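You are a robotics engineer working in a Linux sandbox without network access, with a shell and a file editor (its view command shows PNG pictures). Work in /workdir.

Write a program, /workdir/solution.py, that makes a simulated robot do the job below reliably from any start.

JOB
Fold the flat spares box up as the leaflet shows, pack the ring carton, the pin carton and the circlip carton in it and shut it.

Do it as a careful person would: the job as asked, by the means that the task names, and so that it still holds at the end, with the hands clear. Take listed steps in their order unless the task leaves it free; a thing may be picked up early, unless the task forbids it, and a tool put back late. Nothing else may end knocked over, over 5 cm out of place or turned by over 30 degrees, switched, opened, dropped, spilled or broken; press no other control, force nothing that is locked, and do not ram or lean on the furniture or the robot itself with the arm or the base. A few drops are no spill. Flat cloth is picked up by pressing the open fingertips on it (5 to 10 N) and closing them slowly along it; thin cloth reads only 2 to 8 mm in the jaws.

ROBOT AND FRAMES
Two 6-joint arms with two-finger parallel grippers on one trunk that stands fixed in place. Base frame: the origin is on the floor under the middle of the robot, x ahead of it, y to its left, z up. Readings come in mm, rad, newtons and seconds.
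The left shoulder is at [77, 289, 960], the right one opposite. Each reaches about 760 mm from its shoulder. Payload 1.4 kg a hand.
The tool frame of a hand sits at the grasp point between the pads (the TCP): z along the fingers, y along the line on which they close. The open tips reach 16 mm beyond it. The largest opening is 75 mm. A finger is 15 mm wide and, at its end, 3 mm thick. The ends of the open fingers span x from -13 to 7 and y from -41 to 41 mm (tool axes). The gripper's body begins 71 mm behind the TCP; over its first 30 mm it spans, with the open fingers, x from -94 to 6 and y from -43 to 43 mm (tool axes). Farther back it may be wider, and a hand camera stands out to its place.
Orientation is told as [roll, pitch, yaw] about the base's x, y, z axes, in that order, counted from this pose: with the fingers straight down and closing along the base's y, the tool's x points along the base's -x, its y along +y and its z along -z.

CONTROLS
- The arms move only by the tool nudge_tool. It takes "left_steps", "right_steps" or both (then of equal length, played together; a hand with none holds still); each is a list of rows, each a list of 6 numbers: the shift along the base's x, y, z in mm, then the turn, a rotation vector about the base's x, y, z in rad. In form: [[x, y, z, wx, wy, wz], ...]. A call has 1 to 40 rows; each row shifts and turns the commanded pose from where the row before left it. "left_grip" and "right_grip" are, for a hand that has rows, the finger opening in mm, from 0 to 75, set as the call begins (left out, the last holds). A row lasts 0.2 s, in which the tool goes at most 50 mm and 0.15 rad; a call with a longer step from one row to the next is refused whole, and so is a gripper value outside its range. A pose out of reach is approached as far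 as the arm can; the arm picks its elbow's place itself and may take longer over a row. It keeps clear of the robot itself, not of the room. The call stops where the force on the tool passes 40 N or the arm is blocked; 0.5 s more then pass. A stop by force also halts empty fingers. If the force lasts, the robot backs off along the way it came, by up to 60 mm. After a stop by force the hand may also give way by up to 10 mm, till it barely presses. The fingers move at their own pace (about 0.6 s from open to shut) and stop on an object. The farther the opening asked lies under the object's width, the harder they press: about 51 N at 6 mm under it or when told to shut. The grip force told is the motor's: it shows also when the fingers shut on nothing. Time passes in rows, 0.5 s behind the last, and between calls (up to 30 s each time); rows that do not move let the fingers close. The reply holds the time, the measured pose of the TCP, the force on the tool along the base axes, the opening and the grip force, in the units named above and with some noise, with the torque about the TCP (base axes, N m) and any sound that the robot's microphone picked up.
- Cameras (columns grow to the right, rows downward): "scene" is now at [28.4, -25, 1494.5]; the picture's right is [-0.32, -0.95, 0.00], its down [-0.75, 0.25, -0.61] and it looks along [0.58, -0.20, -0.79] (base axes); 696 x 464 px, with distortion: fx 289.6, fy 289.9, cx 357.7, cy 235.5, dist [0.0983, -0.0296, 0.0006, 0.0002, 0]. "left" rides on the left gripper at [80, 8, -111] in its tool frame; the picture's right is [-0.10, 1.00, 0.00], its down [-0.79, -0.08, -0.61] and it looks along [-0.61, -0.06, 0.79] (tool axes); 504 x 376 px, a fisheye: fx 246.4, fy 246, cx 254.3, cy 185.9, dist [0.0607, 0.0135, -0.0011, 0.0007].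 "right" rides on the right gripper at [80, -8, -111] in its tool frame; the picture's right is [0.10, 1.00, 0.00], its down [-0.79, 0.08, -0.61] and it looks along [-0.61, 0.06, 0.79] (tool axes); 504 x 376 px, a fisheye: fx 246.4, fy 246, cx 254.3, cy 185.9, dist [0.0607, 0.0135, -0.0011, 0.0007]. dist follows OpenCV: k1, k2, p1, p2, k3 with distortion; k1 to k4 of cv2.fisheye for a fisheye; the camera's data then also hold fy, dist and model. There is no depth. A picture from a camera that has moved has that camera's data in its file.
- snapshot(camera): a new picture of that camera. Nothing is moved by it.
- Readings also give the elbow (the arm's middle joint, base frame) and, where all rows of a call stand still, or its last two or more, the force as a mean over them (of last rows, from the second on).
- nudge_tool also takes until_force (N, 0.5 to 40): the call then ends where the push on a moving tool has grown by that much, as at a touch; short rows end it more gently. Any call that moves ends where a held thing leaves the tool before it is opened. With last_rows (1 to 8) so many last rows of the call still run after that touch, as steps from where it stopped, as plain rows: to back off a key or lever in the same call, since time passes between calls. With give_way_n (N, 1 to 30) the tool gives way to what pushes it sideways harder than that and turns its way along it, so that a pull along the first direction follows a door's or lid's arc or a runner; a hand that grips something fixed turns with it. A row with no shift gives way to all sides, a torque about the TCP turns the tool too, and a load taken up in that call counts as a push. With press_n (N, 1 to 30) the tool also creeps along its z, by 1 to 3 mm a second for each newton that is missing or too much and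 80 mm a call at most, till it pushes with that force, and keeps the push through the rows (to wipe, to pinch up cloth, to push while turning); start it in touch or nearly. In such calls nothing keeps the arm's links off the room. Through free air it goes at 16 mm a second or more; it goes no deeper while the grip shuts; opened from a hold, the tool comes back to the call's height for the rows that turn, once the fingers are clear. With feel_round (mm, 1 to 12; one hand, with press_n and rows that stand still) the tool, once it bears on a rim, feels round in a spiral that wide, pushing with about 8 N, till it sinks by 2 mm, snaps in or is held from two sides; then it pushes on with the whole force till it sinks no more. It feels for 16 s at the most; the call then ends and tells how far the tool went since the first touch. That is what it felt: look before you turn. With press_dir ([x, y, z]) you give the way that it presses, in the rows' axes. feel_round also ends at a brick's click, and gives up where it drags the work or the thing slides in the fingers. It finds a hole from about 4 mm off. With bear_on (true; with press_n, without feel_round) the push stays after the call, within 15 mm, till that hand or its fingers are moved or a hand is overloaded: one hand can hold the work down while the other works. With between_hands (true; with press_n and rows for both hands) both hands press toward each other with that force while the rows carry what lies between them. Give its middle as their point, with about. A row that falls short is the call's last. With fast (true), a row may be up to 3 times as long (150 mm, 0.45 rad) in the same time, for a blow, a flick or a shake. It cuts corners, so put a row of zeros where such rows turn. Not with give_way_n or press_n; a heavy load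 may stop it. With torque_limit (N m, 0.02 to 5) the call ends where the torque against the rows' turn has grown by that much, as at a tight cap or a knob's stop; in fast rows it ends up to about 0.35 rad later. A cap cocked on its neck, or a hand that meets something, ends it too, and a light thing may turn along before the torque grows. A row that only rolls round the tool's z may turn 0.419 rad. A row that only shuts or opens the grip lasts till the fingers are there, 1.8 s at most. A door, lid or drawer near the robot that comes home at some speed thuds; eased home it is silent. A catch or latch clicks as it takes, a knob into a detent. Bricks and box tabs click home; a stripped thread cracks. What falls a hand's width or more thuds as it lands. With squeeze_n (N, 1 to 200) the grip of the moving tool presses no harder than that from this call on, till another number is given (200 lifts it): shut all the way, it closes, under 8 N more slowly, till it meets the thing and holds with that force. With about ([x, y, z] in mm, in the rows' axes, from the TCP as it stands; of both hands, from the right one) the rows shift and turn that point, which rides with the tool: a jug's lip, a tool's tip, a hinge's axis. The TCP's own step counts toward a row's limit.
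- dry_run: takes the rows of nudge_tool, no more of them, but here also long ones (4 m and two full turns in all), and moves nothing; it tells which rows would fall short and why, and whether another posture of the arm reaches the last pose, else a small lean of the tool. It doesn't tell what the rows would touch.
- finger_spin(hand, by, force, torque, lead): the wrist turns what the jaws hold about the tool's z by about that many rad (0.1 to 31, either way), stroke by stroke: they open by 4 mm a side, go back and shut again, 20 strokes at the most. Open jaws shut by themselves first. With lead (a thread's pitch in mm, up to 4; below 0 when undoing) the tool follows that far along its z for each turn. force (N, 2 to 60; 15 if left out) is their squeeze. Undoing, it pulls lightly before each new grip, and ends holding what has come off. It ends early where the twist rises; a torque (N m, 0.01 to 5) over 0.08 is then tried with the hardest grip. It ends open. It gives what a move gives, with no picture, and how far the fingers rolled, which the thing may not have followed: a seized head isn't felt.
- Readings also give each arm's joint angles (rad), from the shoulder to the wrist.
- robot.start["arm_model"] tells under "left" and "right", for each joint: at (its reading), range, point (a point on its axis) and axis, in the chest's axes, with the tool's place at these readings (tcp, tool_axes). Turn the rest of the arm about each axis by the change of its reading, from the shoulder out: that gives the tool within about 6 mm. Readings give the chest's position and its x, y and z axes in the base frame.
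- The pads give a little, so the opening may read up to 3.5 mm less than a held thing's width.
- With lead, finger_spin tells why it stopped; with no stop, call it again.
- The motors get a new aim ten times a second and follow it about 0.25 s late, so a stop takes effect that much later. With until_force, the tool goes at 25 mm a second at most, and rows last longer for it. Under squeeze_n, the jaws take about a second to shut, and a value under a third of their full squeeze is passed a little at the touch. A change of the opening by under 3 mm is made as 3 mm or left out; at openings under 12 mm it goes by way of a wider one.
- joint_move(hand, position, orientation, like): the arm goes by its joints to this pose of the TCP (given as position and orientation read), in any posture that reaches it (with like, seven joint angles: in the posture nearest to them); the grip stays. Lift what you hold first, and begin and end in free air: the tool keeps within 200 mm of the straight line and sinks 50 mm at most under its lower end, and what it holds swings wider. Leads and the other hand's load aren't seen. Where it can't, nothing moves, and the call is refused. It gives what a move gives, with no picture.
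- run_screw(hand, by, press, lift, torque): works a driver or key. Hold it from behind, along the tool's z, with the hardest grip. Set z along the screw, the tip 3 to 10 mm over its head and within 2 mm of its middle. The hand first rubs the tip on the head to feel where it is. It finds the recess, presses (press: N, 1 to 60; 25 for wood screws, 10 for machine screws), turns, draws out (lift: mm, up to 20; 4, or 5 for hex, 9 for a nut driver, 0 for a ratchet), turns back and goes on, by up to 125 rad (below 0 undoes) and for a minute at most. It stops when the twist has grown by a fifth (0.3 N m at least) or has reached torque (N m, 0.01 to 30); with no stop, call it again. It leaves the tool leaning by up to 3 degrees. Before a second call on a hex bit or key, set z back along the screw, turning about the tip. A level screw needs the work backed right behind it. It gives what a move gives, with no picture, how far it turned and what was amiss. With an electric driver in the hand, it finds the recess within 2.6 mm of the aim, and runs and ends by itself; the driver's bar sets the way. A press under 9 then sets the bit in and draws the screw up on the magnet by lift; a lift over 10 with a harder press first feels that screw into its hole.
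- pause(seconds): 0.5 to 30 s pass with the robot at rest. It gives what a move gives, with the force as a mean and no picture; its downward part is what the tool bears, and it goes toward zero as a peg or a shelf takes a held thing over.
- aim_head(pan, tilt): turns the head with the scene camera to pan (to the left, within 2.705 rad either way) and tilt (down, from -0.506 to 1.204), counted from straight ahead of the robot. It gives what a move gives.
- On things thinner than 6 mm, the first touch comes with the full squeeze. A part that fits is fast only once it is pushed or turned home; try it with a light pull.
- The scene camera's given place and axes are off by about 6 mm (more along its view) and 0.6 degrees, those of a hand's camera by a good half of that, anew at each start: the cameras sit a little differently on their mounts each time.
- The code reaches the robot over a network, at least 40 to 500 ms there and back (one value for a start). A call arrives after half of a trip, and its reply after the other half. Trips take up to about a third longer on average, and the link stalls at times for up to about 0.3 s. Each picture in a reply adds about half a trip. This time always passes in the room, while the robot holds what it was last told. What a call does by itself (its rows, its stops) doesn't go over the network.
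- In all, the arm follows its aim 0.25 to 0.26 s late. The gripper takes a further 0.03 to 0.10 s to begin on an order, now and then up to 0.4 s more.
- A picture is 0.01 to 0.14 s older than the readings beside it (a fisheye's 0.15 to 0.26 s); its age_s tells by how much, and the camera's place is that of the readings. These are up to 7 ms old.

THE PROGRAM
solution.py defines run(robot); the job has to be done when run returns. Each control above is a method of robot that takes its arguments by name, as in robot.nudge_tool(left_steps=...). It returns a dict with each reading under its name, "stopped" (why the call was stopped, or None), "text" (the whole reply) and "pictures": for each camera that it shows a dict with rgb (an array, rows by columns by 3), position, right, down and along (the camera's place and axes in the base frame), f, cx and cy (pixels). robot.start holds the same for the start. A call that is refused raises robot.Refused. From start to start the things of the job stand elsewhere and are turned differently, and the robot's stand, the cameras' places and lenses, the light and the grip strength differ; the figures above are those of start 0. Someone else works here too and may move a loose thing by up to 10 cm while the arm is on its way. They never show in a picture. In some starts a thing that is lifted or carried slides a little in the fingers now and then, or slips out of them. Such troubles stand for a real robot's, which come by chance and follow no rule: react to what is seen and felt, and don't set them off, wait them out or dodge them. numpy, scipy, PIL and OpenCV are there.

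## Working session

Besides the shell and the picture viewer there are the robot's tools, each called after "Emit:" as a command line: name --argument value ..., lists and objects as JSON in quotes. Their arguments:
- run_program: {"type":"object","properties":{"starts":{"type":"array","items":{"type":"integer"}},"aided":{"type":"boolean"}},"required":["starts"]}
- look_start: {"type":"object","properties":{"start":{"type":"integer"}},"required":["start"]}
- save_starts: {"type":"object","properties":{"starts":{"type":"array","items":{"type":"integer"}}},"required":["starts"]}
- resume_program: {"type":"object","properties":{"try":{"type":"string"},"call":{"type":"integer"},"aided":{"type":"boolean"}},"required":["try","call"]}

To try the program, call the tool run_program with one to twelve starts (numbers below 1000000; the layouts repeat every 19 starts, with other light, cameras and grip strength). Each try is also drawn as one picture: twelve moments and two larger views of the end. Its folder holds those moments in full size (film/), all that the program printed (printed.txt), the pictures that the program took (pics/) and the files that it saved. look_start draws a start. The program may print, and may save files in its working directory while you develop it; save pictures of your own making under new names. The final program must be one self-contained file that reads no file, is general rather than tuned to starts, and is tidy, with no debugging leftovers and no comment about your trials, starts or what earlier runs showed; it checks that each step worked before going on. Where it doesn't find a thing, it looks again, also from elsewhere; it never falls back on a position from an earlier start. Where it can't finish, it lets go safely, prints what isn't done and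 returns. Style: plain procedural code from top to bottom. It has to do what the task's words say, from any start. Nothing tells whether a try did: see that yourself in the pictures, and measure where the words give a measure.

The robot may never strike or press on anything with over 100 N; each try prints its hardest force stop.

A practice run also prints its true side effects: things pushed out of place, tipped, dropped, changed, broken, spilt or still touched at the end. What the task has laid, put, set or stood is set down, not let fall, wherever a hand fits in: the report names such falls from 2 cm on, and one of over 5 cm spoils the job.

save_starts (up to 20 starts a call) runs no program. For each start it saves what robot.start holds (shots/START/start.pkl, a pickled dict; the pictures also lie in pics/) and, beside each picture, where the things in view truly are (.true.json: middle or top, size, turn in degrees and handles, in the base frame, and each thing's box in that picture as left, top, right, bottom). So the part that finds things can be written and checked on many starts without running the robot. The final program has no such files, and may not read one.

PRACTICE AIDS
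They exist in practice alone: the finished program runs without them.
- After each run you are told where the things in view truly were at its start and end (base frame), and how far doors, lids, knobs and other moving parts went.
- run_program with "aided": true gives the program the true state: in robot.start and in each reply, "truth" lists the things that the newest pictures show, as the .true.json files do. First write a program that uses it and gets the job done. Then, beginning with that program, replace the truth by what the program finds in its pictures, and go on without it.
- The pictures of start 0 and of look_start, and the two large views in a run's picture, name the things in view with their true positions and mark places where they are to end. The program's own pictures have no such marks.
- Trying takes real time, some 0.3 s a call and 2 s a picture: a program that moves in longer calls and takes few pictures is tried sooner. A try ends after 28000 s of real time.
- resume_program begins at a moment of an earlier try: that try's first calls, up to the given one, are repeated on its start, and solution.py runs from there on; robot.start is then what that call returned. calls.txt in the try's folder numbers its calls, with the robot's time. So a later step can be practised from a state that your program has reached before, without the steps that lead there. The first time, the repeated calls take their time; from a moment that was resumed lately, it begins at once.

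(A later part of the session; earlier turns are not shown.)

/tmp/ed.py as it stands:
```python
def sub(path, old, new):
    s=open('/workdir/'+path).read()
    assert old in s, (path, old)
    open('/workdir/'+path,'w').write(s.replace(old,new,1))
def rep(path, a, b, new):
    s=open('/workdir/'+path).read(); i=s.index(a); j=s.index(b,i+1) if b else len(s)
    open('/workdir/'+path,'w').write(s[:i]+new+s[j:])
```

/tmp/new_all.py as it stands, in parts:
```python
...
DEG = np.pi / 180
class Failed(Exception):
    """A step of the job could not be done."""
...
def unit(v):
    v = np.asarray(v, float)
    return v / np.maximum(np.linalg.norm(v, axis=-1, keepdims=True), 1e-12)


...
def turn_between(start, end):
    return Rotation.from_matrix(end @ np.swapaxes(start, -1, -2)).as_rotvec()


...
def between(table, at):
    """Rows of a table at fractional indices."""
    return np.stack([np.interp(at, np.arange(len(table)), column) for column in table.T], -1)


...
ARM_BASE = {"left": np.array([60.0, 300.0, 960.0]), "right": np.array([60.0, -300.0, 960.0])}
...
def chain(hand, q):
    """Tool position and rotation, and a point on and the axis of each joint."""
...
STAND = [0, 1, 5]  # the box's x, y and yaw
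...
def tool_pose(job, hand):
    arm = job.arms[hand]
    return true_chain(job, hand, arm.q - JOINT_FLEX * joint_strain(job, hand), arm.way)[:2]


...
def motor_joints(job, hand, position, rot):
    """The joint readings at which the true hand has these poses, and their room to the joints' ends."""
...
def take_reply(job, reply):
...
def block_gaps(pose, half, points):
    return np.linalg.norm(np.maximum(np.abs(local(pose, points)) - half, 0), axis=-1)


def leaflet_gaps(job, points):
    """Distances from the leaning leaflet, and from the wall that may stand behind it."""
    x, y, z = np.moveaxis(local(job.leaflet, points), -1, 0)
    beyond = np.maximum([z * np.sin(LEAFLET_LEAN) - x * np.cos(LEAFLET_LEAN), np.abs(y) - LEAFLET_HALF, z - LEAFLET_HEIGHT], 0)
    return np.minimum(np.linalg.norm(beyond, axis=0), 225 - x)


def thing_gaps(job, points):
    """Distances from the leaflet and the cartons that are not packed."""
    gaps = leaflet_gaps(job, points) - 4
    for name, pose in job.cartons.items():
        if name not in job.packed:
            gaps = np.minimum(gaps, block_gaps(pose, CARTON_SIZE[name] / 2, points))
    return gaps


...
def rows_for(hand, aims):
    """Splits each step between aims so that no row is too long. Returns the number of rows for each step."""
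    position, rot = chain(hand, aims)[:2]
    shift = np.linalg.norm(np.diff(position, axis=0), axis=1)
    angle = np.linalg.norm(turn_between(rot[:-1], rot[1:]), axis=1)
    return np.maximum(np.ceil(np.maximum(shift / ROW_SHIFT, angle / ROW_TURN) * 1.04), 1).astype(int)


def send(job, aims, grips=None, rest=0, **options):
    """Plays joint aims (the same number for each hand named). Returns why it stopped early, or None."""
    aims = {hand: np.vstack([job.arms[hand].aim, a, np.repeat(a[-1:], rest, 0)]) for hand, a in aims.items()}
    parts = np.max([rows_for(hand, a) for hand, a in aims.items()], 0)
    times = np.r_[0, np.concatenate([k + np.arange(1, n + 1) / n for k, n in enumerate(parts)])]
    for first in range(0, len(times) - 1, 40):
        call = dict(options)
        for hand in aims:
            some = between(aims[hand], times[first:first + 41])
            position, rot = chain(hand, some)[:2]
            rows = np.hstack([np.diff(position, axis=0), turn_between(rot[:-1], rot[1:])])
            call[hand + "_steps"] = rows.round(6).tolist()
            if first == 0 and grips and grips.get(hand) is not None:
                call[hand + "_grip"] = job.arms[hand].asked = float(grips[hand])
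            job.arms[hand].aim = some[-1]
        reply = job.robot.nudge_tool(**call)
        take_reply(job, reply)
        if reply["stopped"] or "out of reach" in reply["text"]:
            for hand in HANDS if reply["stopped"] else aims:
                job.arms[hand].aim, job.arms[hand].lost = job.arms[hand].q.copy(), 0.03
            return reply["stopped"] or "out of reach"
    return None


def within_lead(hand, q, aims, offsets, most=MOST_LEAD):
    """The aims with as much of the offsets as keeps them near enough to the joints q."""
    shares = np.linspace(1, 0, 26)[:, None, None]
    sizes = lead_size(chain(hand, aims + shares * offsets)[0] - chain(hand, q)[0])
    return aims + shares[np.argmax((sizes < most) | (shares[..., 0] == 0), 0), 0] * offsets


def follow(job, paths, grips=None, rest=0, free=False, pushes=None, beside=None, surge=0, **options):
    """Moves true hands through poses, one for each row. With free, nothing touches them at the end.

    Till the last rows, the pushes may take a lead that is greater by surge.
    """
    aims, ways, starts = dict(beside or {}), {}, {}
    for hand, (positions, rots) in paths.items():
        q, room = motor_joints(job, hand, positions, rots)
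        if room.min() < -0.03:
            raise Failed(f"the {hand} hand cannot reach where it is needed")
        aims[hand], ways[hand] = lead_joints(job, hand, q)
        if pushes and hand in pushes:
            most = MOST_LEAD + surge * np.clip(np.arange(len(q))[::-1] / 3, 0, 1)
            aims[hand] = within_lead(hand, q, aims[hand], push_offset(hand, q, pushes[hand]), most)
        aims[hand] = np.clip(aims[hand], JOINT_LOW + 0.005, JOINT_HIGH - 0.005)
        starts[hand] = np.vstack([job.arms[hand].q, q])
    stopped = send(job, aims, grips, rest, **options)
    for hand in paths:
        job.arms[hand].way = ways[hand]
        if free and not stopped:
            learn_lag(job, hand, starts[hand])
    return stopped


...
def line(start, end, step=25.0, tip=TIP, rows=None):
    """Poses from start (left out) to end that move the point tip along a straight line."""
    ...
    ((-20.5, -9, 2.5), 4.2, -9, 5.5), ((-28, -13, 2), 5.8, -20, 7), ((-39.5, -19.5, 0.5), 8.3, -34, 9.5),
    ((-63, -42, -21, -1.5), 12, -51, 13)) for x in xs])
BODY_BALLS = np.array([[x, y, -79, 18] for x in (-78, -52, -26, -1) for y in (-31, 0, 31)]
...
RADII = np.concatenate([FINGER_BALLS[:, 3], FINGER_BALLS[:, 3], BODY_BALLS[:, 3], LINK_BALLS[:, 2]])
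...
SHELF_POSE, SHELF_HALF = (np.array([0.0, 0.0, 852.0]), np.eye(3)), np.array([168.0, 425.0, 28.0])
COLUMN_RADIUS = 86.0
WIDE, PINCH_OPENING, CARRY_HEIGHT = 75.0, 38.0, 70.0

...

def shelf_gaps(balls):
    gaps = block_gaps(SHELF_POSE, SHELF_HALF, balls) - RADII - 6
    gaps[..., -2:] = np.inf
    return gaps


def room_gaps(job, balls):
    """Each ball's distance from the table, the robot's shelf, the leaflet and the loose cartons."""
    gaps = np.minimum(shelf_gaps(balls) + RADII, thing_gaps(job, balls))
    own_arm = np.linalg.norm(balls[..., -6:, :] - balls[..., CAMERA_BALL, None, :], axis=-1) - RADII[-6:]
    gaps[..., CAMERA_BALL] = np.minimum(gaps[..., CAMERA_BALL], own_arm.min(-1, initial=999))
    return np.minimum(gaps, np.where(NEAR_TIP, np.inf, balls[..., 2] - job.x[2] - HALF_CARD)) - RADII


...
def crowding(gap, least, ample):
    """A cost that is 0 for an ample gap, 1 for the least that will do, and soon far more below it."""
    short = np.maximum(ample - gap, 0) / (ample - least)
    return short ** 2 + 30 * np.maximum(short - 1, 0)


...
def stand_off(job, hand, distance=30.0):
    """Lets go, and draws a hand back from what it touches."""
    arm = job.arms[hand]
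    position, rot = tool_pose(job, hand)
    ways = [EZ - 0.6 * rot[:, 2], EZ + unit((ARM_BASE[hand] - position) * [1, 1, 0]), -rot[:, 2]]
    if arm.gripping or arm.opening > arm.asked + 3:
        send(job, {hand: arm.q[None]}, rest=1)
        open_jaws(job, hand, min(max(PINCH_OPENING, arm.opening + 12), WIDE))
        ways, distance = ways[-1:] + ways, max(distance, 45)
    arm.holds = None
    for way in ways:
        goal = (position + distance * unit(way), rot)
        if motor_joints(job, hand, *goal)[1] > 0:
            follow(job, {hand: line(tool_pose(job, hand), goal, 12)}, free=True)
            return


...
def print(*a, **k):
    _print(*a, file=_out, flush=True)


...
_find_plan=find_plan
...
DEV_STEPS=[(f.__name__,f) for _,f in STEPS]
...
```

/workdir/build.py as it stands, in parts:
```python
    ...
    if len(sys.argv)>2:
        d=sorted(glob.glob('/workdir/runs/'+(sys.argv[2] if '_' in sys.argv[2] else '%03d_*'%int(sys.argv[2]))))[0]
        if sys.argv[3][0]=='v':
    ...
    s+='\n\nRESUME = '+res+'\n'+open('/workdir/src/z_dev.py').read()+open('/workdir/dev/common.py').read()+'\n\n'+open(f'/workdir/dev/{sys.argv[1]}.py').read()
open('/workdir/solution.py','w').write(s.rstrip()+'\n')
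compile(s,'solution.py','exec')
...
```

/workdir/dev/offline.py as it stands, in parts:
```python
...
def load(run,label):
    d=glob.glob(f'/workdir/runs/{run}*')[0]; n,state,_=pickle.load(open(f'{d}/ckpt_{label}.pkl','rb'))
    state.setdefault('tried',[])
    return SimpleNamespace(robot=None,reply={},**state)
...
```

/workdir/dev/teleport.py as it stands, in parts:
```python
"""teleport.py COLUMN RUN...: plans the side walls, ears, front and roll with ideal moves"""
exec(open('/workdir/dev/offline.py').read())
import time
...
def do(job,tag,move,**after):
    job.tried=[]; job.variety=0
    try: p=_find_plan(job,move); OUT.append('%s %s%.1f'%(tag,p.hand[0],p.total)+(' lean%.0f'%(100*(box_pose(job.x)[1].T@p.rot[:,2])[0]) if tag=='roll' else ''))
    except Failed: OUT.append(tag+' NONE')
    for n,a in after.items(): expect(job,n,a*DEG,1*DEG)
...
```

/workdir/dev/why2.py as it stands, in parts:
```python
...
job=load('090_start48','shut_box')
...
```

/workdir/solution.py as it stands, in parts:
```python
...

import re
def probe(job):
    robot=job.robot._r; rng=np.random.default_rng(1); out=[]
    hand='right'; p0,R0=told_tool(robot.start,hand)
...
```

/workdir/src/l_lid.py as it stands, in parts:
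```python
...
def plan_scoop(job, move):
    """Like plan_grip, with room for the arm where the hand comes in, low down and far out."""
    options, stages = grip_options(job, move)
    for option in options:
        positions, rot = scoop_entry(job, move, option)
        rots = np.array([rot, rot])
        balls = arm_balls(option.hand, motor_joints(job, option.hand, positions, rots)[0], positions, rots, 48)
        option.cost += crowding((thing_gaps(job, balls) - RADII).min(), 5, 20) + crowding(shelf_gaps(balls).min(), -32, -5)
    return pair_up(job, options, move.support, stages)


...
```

View /workdir/pic.png

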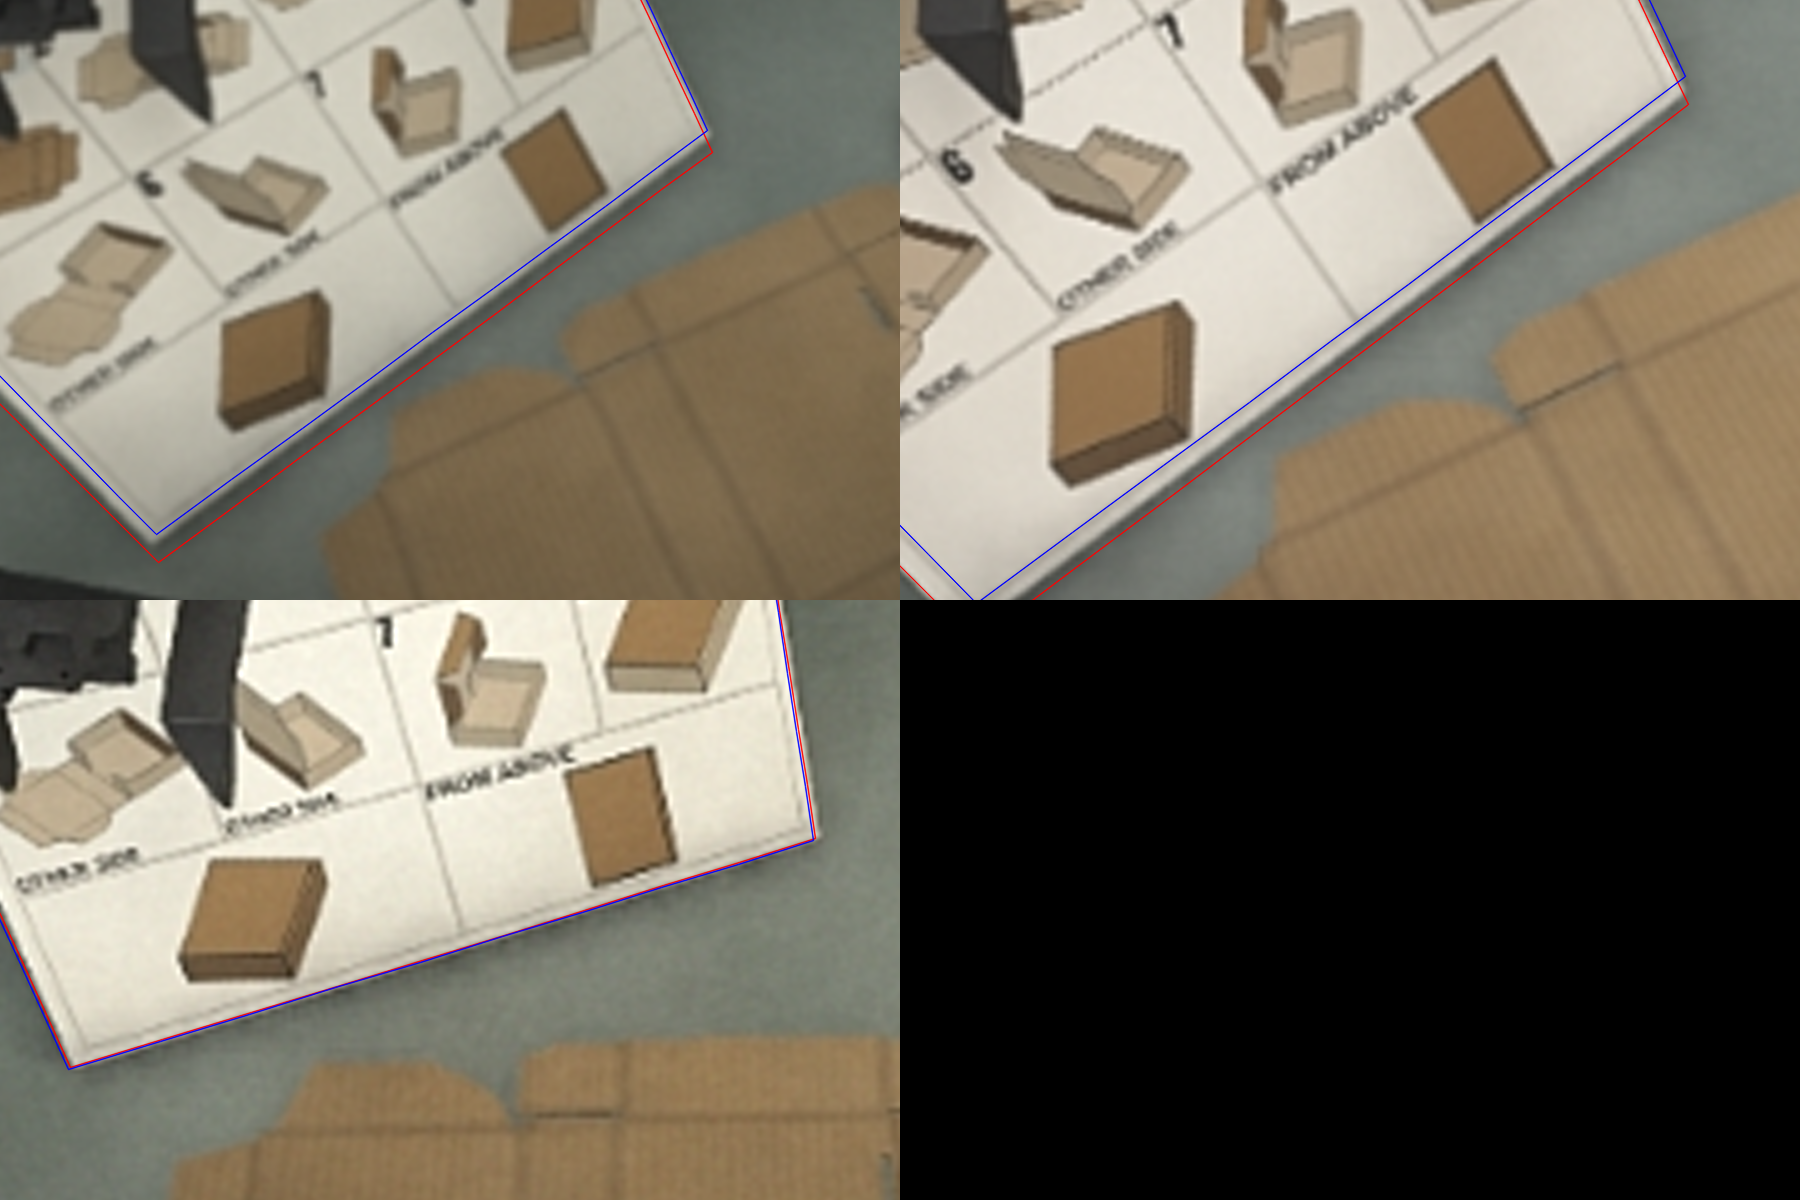

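```bash
cd /workdir && sed -n 1,22p src/a_base.py; sed -n 100,160p src/a_base.py; sed -n 150,226p src/b_state.py
```

```text
"""Folds a flat mailer box, packs three cartons in it and shuts it.

Lengths are in mm and angles in rad unless a name says otherwise. A pose is a
pair (position, rotation matrix) in the robot's base frame. The box frame has
its origin in the middle of the floor panel, u along the creases of the front
and back walls, v toward the lid and w up.
"""
from types import SimpleNamespace

import cv2
import numpy as np
from scipy.spatial.transform import Rotation

HANDS = ("left", "right")
OTHER = {"left": "right", "right": "left"}
EX, EY, EZ = np.eye(3)
DOWN = np.diag([-1.0, 1.0, -1.0])
DEG = np.pi / 180


class Failed(Exception):
    """A step of the job could not be done."""


# ---------------------------------------------------------------- the arms

ARM_BASE = {"left": np.array([60.0, 300.0, 960.0]), "right": np.array([60.0, -300.0, 960.0])}
SHOULDER, UPPER_ARM, WRIST_DROP = 20.0, 264.0, 74.0
FOREARM = np.array([245.0, 0.0, 60.0])
WRIST_IN_TOOL = np.array([-44.0, 0.0, -166.3])
JOINT_LOW = np.array([-2.5, -1.536, 0.035, -1.536, -1.536, -2.059])
JOINT_HIGH = np.array([2.5, 2.059, 3.054, 1.536, 1.536, 2.059])
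LINK_MASS = np.array([1.3, 0.95, 0.45, 0.4, 0.75])


def chain(hand, q):
    """Tool position and rotation, and a point on and the axis of each joint."""
    q = np.asarray(q, float)
    yaw = spin(2, q[..., 0])
    fore = q[..., 1] + q[..., 2] - np.pi / 2
    pitch = yaw @ spin(1, fore + q[..., 3] - np.pi / 2)
    side = pitch @ spin(0, q[..., 4])
    rot = side @ spin(2, q[..., 5]) @ DOWN
    shoulder = ARM_BASE[hand] + yaw[..., 0] * SHOULDER
    elbow = shoulder + (yaw @ spin(1, q[..., 1]))[..., 2] * UPPER_ARM
    knuckle = elbow + yaw @ spin(1, fore) @ FOREARM
    wrist = knuckle - pitch[..., 2] * WRIST_DROP
    points = np.stack([ARM_BASE[hand] + 0 * wrist, shoulder, elbow, knuckle, wrist, wrist], -2)
    axes = np.stack([yaw[..., 2], yaw[..., 1], yaw[..., 1], yaw[..., 1], pitch[..., 0], side[..., 2]], -2)
    return wrist - rot @ WRIST_IN_TOOL, rot, points, axes


def solve_joints(hand, position, rot):
    """Joint angles for tool poses, and how far (rad) they stay inside their ranges."""
    wrist = position + rot @ WRIST_IN_TOOL - ARM_BASE[hand]
    q0 = np.arctan2(wrist[..., 1], wrist[..., 0])
    m = spin(2, -q0) @ rot @ DOWN
    q4 = -np.arcsin(np.clip(m[..., 1, 2], -1, 1))
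    pitch = np.arctan2(m[..., 0, 2], m[..., 2, 2])
    q5 = np.arctan2(m[..., 1, 0], m[..., 1, 1])
    r = np.hypot(wrist[..., 0], wrist[..., 1]) - SHOULDER + WRIST_DROP * np.sin(pitch)
    z = wrist[..., 2] + WRIST_DROP * np.cos(pitch)
    fore = np.linalg.norm(FOREARM)
    cos_bend = (r * r + z * z - UPPER_ARM ** 2 - fore ** 2) / (2 * UPPER_ARM * fore)
    bend = np.arccos(np.clip(cos_bend, -1, 1))
    q1 = np.arctan2(r, z) - np.arctan2(fore * np.sin(bend), UPPER_ARM + fore * np.cos(bend))
    q2 = bend + np.arctan2(FOREARM[2], FOREARM[0])
    q = np.stack([q0, q1, q2, pitch - q1 - q2 + np.pi, q4, q5], -1)
    room = np.minimum(q - JOINT_LOW, JOINT_HIGH - q).min(-1)
    return q, np.minimum(room, bend - 0.2 - np.maximum(cos_bend - 1, 0) * 3)


def gravity_load(hand, q):
    """Rough torque (N m) of the arm's weight about each joint."""
    tool, _, points, axes = chain(hand, q)
    ends = np.concatenate([points[..., 1:5, :], (0.75 * points[..., 5, :] + 0.25 * tool)[..., None, :],
                           (0.45 * points[..., 5, :] + 0.55 * tool)[..., None, :]], -2)
    middles = (ends[..., :-1, :] + ends[..., 1:, :]) / 2
    lever = middles[..., None, :, :] - points[..., :, None, :]
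    carried = np.arange(1, 6)[None, :] >= np.arange(6)[:, None]
    moment = (lever * (carried * LINK_MASS)[..., None]).sum(-2)
    return -9.81e-3 * (moment[..., 1] * axes[..., 0] - moment[..., 0] * axes[..., 1])

def tip_place(job, hand, tip=TIP):
    return place(tool_pose(job, hand), tip)


def motor_joints(job, hand, position, rot):
    """The joint readings at which the true hand has these poses, and their room to the joints' ends."""
    joints, foot, _ = arm_errors(job, hand)
    lean = (ARM_BASE[hand] + foot[:3], turn(foot[3:]))
    true, room = solve_joints(hand, local(lean, position) + ARM_BASE[hand], lean[1].T @ rot)
    q = true - joints[0]
    q = true - (joint_terms(hand, q, 0.0) * joints).sum(-2)
    bend = q[..., 2] - np.arctan2(FOREARM[2], FOREARM[0])
    spare_reach = (UPPER_ARM + np.linalg.norm(FOREARM)) * (np.cos(0.1) - np.cos(bend / 2))
    slack = np.min([np.minimum(q - JOINT_LOW, JOINT_HIGH - q).min(-1), bend - 0.2, spare_reach / 100], 0)
    return q, np.where(room < -0.1, room, slack)


def camera_mount(job, hand):
    mount, error = job.arms[hand].mount, arm_errors(job, hand)[2]
    return mount[0] + error[:3], turn(error[3:]) @ mount[1]


def camera_state(job, name, picture):
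    """The camera's true pose, and how a change of the filter's state shifts and turns it."""
    told = told_pose(picture)
    slope = np.zeros((6, len(job.x)))
    if name == "scene":
        error = job.x[HEAD]
        slope[:, HEAD] = np.kron(np.eye(2), told[1])
        return (place(told, error[:3]), told[1] @ turn(error[3:])), slope
    arm = job.arms[name]
    rot = told[1] @ arm.mount[1].T
    q = solve_joints(name, told[0] - rot @ arm.mount[0], rot)[0]
    position, rot, points, axes = true_chain(job, name, q, arm.way)
    mount = camera_mount(job, name)
    eye = place((position, rot), mount[0])
    twist = twist_matrix(points, axes, eye)
    foot = np.hstack([np.eye(6)[:, :3], twist_matrix(ARM_BASE[name], np.eye(3), eye)])
    slope[:, ARM[name]] = np.hstack([twist * term for term in joint_terms(name, q, arm.way)]
                                    + [foot, np.kron(np.eye(2), rot)])
    return (eye, rot @ mount[1]), slope


def absorb(job, slope, prior, change, posterior):
    """Takes into the filter what a fit found out about the quantities slope @ state."""
    gain = np.linalg.solve(prior, slope @ job.cov).T
    job.x = job.x + gain @ change
    job.cov = job.cov - gain @ (prior - posterior) @ gain.T
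    job.cov = (job.cov + job.cov.T) / 2


def take_reply(job, reply):
    job.clicks += sum(line.count("click") for line in reply["text"].splitlines() if line.startswith("heard"))
    for hand in HANDS:
        arm = job.arms[hand]
        q = solve_joints(hand, *told_tool(reply, hand))[0]
        keep = np.exp(-np.linalg.norm(q - arm.q) ** 1.5 / 0.8)
        i = np.arange(6, 12) + ARM[hand].start
        job.x[i] *= keep
        job.cov[i, :] *= keep
        job.cov[:, i] *= keep
        job.cov[i, i] += (1 - keep ** 2) * ARM_SPREAD[6:12] ** 2
        arm.q, arm.opening = q, reply[hand + "_grip_width"]


def arm_shapes(job, hand):
    """Point clouds whose hulls cover the hand and the arm's links."""
    arm = job.arms[hand]
    position, rot, points, axes = true_chain(job, hand, arm.q, arm.way)
    ball = unit(grid_points([-1, 0, 1], [-1, 0, 1], [-1, 0, 1]))
    links = [np.concatenate([a + (b - a) * s + ball * radius for s in np.linspace(0, 1, 4)])
             for a, b, radius in ((points[0] - [0, 0, 60], points[1], 60), (points[1], points[2], 58),
                                  (points[2], points[3], 62), (points[3], points[4], 62),
                                  (points[4], points[4] + 80 * axes[4], 38))]
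    return [place((position, rot), part) for part in hand_parts(arm.opening)] + links
```

```bash
cd /workdir && cp -r src /tmp/src_before_aim && python3 - <<'EOF'
exec(open('/workdir/dev/ed.py').read())
sub('src/a_base.py','from types import SimpleNamespace\n','import re\nfrom types import SimpleNamespace\n')
rep('src/e_motion.py','def send(job, aims','def within_lead(','''def note_short_row(job, aims, text):
    """A row that falls short ends the call, and the robot keeps aiming where that row got to."""
    shorts = {hand: re.search(hand + r" hand out of reach.*?\\(row (\\d+):.*?short by ([\\d.]+) mm", text) for hand in aims}
    last = min((int(short[1]) for short in shorts.values() if short), default=0)
    for hand, some in aims.items():
        arm = job.arms[hand]
        arm.aim, arm.lost = arm.q.copy(), 0.03
        if 0 < last < len(some):
            length = np.linalg.norm(np.diff(chain(hand, some[last - 1:last + 1])[0], axis=0))
            undone = min(float(shorts[hand][2]) / max(length, 0.1), 1) if shorts[hand] else 0
            arm.aim = between(some, np.array([last - undone]))[0]


def send(job, aims, grips=None, rest=0, **options):
    """Plays joint aims (the same number for each hand named). Returns why it stopped early, or None."""
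    aims = {hand: np.vstack([job.arms[hand].aim, a, np.repeat(a[-1:], rest, 0)]) for hand, a in aims.items()}
    parts = np.max([rows_for(hand, a) for hand, a in aims.items()], 0)
    times = np.r_[0, np.concatenate([k + np.arange(1, n + 1) / n for k, n in enumerate(parts)])]
    for first in range(0, len(times) - 1, 40):
        call, played = dict(options), {hand: between(a, times[first:first + 41]) for hand, a in aims.items()}
        for hand, some in played.items():
            position, rot = chain(hand, some)[:2]
            rows = np.hstack([np.diff(position, axis=0), turn_between(rot[:-1], rot[1:])])
            call[hand + "_steps"] = rows.round(6).tolist()
            if first == 0 and grips and grips.get(hand) is not None:
                call[hand + "_grip"] = job.arms[hand].asked = float(grips[hand])
            job.arms[hand].aim = some[-1]
        reply = job.robot.nudge_tool(**call)
        take_reply(job, reply)
        if reply["stopped"]:
            for arm in job.arms.values():
                arm.aim, arm.lost = arm.q.copy(), 0.03
            return reply["stopped"]
        if "out of reach" in reply["text"]:
            note_short_row(job, played, reply["text"])
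            return "out of reach"
    return None


''')
sub('src/e_motion.py','''        if room.min() < -0.03:
            raise Failed(f"the {hand} hand cannot reach where it is needed")
        aims[hand], ways''','''        if room.min() < min(motor_joints(job, hand, *tool_pose(job, hand))[1], 0) - 0.03:
            raise Failed(f"the {hand} hand cannot reach where it is needed")
        aims[hand], ways''')
sub('src/f_clear.py','''    ((-63, -42, -21, -1.5), 12, -51, 13)) for x in xs])''','''    ((-63, -42, -21, -1.5), 12, -51, 13), ((-81,), 13, -68, 14)) for x in xs])''')
sub('src/f_clear.py','''COLUMN_RADIUS = 86.0
''','''COLUMN_RADIUS, ARM_FOOT_RADIUS = 86.0, 46.0
''')
sub('src/f_clear.py','''def shelf_gaps(balls):
    gaps = block_gaps(SHELF_POSE, SHELF_HALF, balls) - RADII - 6
''','''def shelf_gaps(balls):
    """Each ball's distance from the robot's shelf and from the arms' feet on it."""
    x, y, z = np.moveaxis(np.abs(balls) - ARM_BASE["left"], -1, 0)
    feet = np.linalg.norm([x, y, np.maximum(np.abs(z + 30) - 50, 0)], axis=0) - ARM_FOOT_RADIUS
    gaps = np.minimum(block_gaps(SHELF_POSE, SHELF_HALF, balls), feet) - RADII - 6
''')
sub('src/f_clear.py','thing_gaps(job, balls))\n    own_arm','thing_gaps(job, balls, 10))\n    own_arm')
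sub('src/d_things.py','''def thing_gaps(job, points):
    """Distances from the leaflet and the cartons that are not packed."""
    gaps = leaflet_gaps(job, points) - 4
''','''def thing_gaps(job, points, margin=4):
    """Distances from the cartons that are not packed, and from the leaflet less a margin."""
    gaps = leaflet_gaps(job, points) - margin
''')
sub('src/l_lid.py','crowding((thing_gaps(job, balls) - RADII).min(), 5, 20)','crowding((thing_gaps(job, balls, 10) - RADII).min(), 4, 18)')
sub('src/f_clear.py','''        goal = (position + distance * unit(way), rot)
        if motor_joints(job, hand, *goal)[1] > 0:
            follow(job, {hand: line(tool_pose(job, hand), goal, 12)}, free=True)
            return
''','''        path = line(tool_pose(job, hand), (position + distance * unit(way), rot), 12)
        room = motor_joints(job, hand, *path)[1]
        if room[-1] > 0 and room.min() > -0.03:
            follow(job, {hand: path}, free=True)
            return
''')
EOF
grep -n "def between" -A8 src/a_base.py; ./build.py all; cp solution.py /tmp/new2_all.py
cat > /tmp/replan.py <<'EOF'
"""replan.py SOLUTION RUN...: plans every logged move again, with ideal slides"""
import sys
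exec(open('/workdir/dev/offline.py').read().replace("/workdir/solution.py",sys.argv[1]))
import time
cv2.setNumThreads(1)
def slide_box(job,piece):
    job.x[STAND]=piece.route[-1]; OUT.append('[%s]'%','.join(map(str,(piece.route[-1]/[1,1,DEG]).round().astype(int))))
    for a in job.arms.values(): a.holds=None
Failed.__init__=lambda s,*a:None
class Done(Exception): pass
def try_move(job,move,attempt):
    job.tried=[]; job.variety=0
    tag=move.planner.__name__[5:8]+':'+getattr(move,'panel','').replace(' ear','e').replace('front','f').replace('back','b')
    try: p=_find_plan(job,move); OUT.append('%s %s%.1f'%(tag,p.hand[0],p.total))
    except Failed: OUT.append(tag+' NONE')
    raise Done
steps=dict(DEV_STEPS)
for run in sys.argv[2:]:
    d='/workdir/runs/'+run; OUT=[]; t=time.time()
    for c in sorted(int(f.split('_')[-1][:-4]) for f in glob.glob(d+'/ckpt_[0-9]*.pkl')):
        step=pickle.load(open(f'{d}/ckpt_{c}.pkl','rb'))[2]; job=load(run,c)
        try: steps[step](job)
        except Done: pass
        except AttributeError: OUT.append('('+step[:4]+')')
    print(run,'%.0fs'%(time.time()-t),' '.join(OUT),flush=True)
EOF
(python3 /tmp/replan.py /tmp/new_all.py 128_start290 128_start246 128_start242 128_start243 128_start271 > /tmp/r_old.txt 2>&1 &); timeout 560 python3 /tmp/replan.py /tmp/new2_all.py 128_start290 128_start246 128_start242 128_start243 128_start271 > /tmp/r_new.txt 2>&1; paste -d'\n' /tmp/r_old.txt /tmp/r_new.txt
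```

```text
69:def between(table, at):
70-    """Rows of a table at fractional indices."""
71-    return np.stack([np.interp(at, np.arange(len(table)), column) for column in table.T], -1)
72-
73-
74-def wrap(angle):
75-    return (angle + np.pi) % (2 * np.pi) - np.pi
76-
77-
128_start290 94s pry:side- l0.3 (rais) (rais) (rais) (rais) (rais) str:fe- r1.3 [335,90,53] str:fe+ l1.7 str:fe+ l2.6 [410,135,60] str:be- r3.3 [365,30,15] str:be+ l2.3 str:side+ l0.2 [380,0,142] pry:inner l0.3 lif:inner l1.8 rol:inner l3.0 str:be- r1.5 [410,-15,15] str:be+ l1.6 lif:flap l0.3 sco:lid l2.5 gri:lid l0.9 gri:wing- l1.3 [425,45,30] gri:wing+ l1.0 gri:flap l3.2 (pack) (pack) (pack) (pack) [455,45,22] shu:flap l1.8
128_start290 98s pry:side- l0.3 (rais) (rais) (rais) (rais) (rais) str:fe- r1.3 [335,90,53] str:fe+ l1.7 str:fe+ l2.6 [410,135,60] str:be- r3.3 [365,30,15] str:be+ l2.3 str:side+ l0.2 [380,0,142] pry:inner l0.3 lif:inner l1.8 rol:inner l3.2 str:be- r1.5 [410,-15,15] str:be+ l1.6 lif:flap l0.3 sco:lid l2.9 gri:lid l0.9 gri:wing- l1.3 [425,45,30] gri:wing+ l1.0 gri:flap l3.2 (pack) (pack) (pack) (pack) [455,45,22] shu:flap l1.9
128_start246 66s pry:side+ l0.5 (rais) (rais) (rais) (rais) (rais) str:fe- r1.3 [365,75,157] str:fe+ l1.9 str:be- r1.5 str:be- r0.9 str:be- r0.6 [365,135,23] str:be+ l3.3 pry:inner l1.5 pry:inner l1.5 pry:inner l1.5 lif:inner r1.6 lif:inner r1.2 rol:inner r1.7 str:be+ l2.0 lif:flap l1.0 sco:lid l3.0 gri:lid l1.2 gri:lid l1.2 gri:wing+ l0.5 gri:flap l0.5 (pack) (pack) (pack) (pack) (pack) [425,45,0] shu:flap l1.4
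128_start246 65s pry:side+ l0.5 (rais) (rais) (rais) (rais) (rais) str:fe- r1.3 [365,75,157] str:fe+ l1.9 str:be- r1.5 str:be- r0.9 str:be- r0.6 [365,135,22] str:be+ l3.3 pry:inner l1.5 pry:inner l1.5 pry:inner l1.5 lif:inner r1.6 lif:inner r1.2 rol:inner r1.7 str:be+ l2.0 lif:flap l1.0 sco:lid l3.0 gri:lid l1.2 gri:lid l1.2 gri:wing+ l0.5 gri:flap l0.5 (pack) (pack) (pack) (pack) (pack) [455,45,23] shu:flap l0.7
128_start242 100s pry:side+ l0.8 (rais) (rais) (rais) (rais) (rais) str:fe- r2.4 [365,-15,8] str:fe+ r2.6 [380,-75,8] str:be- l4.7 str:be+ l3.2 str:side+ r0.6 pry:inner r2.4 lif:inner r1.5 rol:inner r1.8 str:be+ l1.2 lif:flap l0.4 sco:lid l3.1 gri:lid l0.9 gri:wing- l1.0 [380,30,23] gri:wing+ l0.8 gri:flap l0.8 (pack) (pack) (pack) (pack) [395,45,0] shu:flap l0.7
128_start242 114s pry:side+ l0.8 (rais) (rais) (rais) (rais) (rais) str:fe- r2.4 [365,-15,8] str:fe+ r2.6 [380,-75,8] str:be- l4.7 [350,15,22] str:be+ l2.4 str:side+ r0.6 pry:inner r2.4 lif:inner r1.5 rol:inner r1.9 str:be+ l1.2 lif:flap l0.4 sco:lid l3.1 gri:lid l0.9 gri:wing- l1.0 [380,30,23] gri:wing+ l0.8 gri:flap l0.8 (pack) (pack) (pack) (pack) [395,45,0] shu:flap l0.7
128_start243 2s pry:side+ l1.1 (rais) (rais) (rais) (rais)
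128_start243 2s pry:side+ l1.1 (rais) (rais) (rais) (rais)
128_start271 98s pry:side- l0.3 (rais) (rais) (rais) (rais) (rais) (rais) (rais) str:fe- r1.1 [320,60,15] str:fe+ r2.8 [380,0,142] str:be- r2.0 [350,30,15] str:be+ l1.8 str:be+ l1.8 str:side+ l0.1 pry:inner r1.3 lif:inner r1.5 rol:inner r0.7 rol:inner r1.4 str:be- l1.1 lif:flap l0.4 lif:flap l0.3 [410,0,8] sco:lid l3.0 gri:lid l0.9 [425,45,30] gri:wing- l0.5 gri:wing+ l0.3 gri:flap l0.9 (pack) (pack) (pack) (pack) shu:flap l1.6
128_start271 101s pry:side- l0.3 (rais) (rais) (rais) (rais) (rais) (rais) (rais) str:fe- r1.1 [320,60,15] str:fe+ r2.8 [380,0,142] str:be- r2.0 [350,30,15] str:be+ l1.9 str:be+ l1.8 str:side+ l0.1 pry:inner r1.3 lif:inner r1.5 rol:inner r0.7 rol:inner r1.6 str:be- l1.1 lif:flap l1.2 lif:flap l0.3 [410,0,8] sco:lid l3.3 gri:lid l0.9 [425,45,30] gri:wing- l0.5 gri:wing+ l0.3 gri:flap l0.9 (pack) (pack) (pack) (pack) [440,-15,30] shu:flap l1.0
```

```bash
cd /workdir && ls && cat build.py && wc -l src/*.py && ls runs | tail -5
```

```text
build.py
dev
p
pic.png
pic1.png
pics
runs
shots
solution.py
src
start0
#!/usr/bin/env python3
"""build.py EXPERIMENT [RUN LABEL]: joins src/*.py and a dev script into solution.py"""
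import sys,glob,base64,pickle
parts=[f for f in sorted(glob.glob('/workdir/src/[a-y]_*.py'))]
s=''.join(open(f).read() for f in parts)
if sys.argv[1]!='final':
    res='None'
    if len(sys.argv)>2:
        d=sorted(glob.glob('/workdir/runs/'+(sys.argv[2] if '_' in sys.argv[2] else '%03d_*'%int(sys.argv[2]))))[0]
        if sys.argv[3][0]=='v':
            v=[v for v in pickle.load(open(d+'/log.pkl','rb'))[1] if v[0]==int(sys.argv[3][1:])][0]
            b=pickle.dumps((v[0],v[4],'x'))
        else: b=open(f'{d}/ckpt_{sys.argv[3]}.pkl','rb').read()
        res=repr((sys.argv[4] if len(sys.argv)>4 else '',base64.b64encode(b).decode())); print('resume',d.split('/')[-1],'call',pickle.loads(b)[0])
    s+='\n\nRESUME = '+res+'\n'+open('/workdir/src/z_dev.py').read()+open('/workdir/dev/common.py').read()+'\n\n'+open(f'/workdir/dev/{sys.argv[1]}.py').read()
open('/workdir/solution.py','w').write(s.rstrip()+'\n')
compile(s,'solution.py','exec')
import os,builtins,dis,types
os.makedirs('/tmp/chk',exist_ok=True); os.chdir('/tmp/chk'); g={'__name__':'x'}; code=compile(s,'solution.py','exec'); exec(code,g)
def names(c):
    for i in dis.get_instructions(c):
        if i.opname=='LOAD_GLOBAL' and i.argval not in g and not hasattr(builtins,i.argval): print('UNDEFINED',i.argval,'in',c.co_name)
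    for k in c.co_consts:
        if isinstance(k,types.CodeType): names(k)
names(code)
   304 src/a_base.py
   226 src/b_state.py
   298 src/c_vision.py
   159 src/d_things.py
   215 src/e_motion.py
   220 src/f_clear.py
   189 src/g_survey.py
   174 src/h_hold.py
   271 src/i_fold.py
    72 src/i_pry.py
   209 src/j_slide.py
   330 src/k_walls.py
   218 src/l_lid.py
   216 src/m_pack.py
   235 src/n_shut.py
    93 src/z_dev.py
  3429 total
128_start261
128_start265
128_start271
128_start290
129_start0
```

```bash
cd /workdir && ./build.py all && cat p && cat dev/all.py && cat src/z_dev.py
```

```text
#!/bin/bash
n=${1:-$(ls /workdir/runs | tail -1 | cut -c1-3)}
for d in /workdir/runs/${n}*; do echo "== $(basename $d)"; grep -v '^$' $d/out.txt | grep -E "${3:-.}" | cut -c1-${2:-230}; done

# ---------------------------------------------------------------- DEV HARNESS
import pickle, copy, base64, time, traceback
np.set_printoptions(precision=1, suppress=True, linewidth=200)
DEV = SimpleNamespace(calls=0, log=[], truth={}, views=[], moved=True, step='')


_out = open('out.txt', 'w')
_print = print


def print(*a, **k):
    _print(*a, file=_out, flush=True)


class Proxy:
    def __init__(self, robot):
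        self._r = robot
        self.start = robot.start
        self.Refused = robot.Refused

    def __getattr__(self, name):
        f = getattr(self._r, name)

        def call(**kw):
            DEV.calls += 1
            r = f(**kw)
            if name == 'snapshot' and DEV.moved:
                DEV.truth = {}
            DEV.moved = name != 'snapshot'
            for t in r.get('truth', []) or []:
                DEV.truth[t['name'].replace('flat spares box ', '')] = t
            DEV.log.append((DEV.calls, name, kw, {k: v for k, v in r.items() if k != 'pictures'}))
            if name != 'snapshot':
                extra = [l for l in r['text'].split('\n') if not l.startswith(('clock', 'left_', 'right_', 'chest', 'head pan', 'left joints', 'right joints', 'stops so far'))]
                if extra:
                    print('   [%d]' % DEV.calls, ' | '.join(extra)[:260])
            return r
        return call


TRUE_NAMES = ['left side', 'left front ear', 'left back ear', 'right side', 'right front ear', 'right back ear', 'front wall', 'wall top', 'inner wall', 'back wall', 'lid', 'lid flap', 'left lid wing', 'right lid wing']
SHORT = ['s-', 'fe-', 'be-', 's+', 'fe+', 'be+', 'fr', 'rim', 'in', 'bk', 'lid', 'flp', 'w-', 'w+']


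def frozen(job):
    return {k: copy.deepcopy(v) for k, v in vars(job).items() if k not in ('robot', 'reply')}


_new_view = new_view


def new_view(job, name, picture):
    ok, buf = cv2.imencode('.png', picture['rgb'])
    DEV.views.append((DEV.calls, name, {k: v for k, v in picture.items() if k != 'rgb'}, buf, frozen(job), dict(DEV.truth)))
    return _new_view(job, name, picture)


def ckpt(job, label, step=None, quiet=False):
    pickle.dump((DEV.calls, frozen(job), step or label), open('ckpt_%s.pkl' % label, 'wb'))
    if not quiet: print('--- %s at call %d, clock %.0f' % (label, DEV.calls, ([0] + [r['clock'] for _, _, _, r in DEV.log if 'clock' in r])[-1]))


def dev_job(robot):
    robot = Proxy(robot)
    if RESUME is None:
        return new_job(robot), None
    label, blob = RESUME
    DEV.calls, state, step = pickle.loads(base64.b64decode(blob))
    label = label or step
    [vars(a).setdefault('asked', 75.0) for a in state['arms'].values()]
    [vars(a).setdefault('taken', None) for a in state['arms'].values()]
    state.setdefault('before', state['x'][FOLDS].copy())
    state.setdefault('footing', cv2.convexHull(np.array([[200,-190],[400,-180],[630,0],[630,400],[250,150]],np.float32)))
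    return SimpleNamespace(robot=robot, reply=robot.start, **state), label


def run(robot):
    job, label = dev_job(robot)
    try:
        for name, step in DEV_STEPS:
            if label is not None and name != label:
                continue
            label = None
            ckpt(job, name)
            DEV.step = name
            step(job)
        ckpt(job, 'end')
        let_go(job)
    except Exception:
        print(''.join(l for l in traceback.format_exc(limit=-4).splitlines(True) if l.startswith('  File') or not l.startswith(' ')))
        ckpt(job, 'fail')
    finally:
        pickle.dump((DEV.log, DEV.views), open('log.pkl', 'wb'))
```

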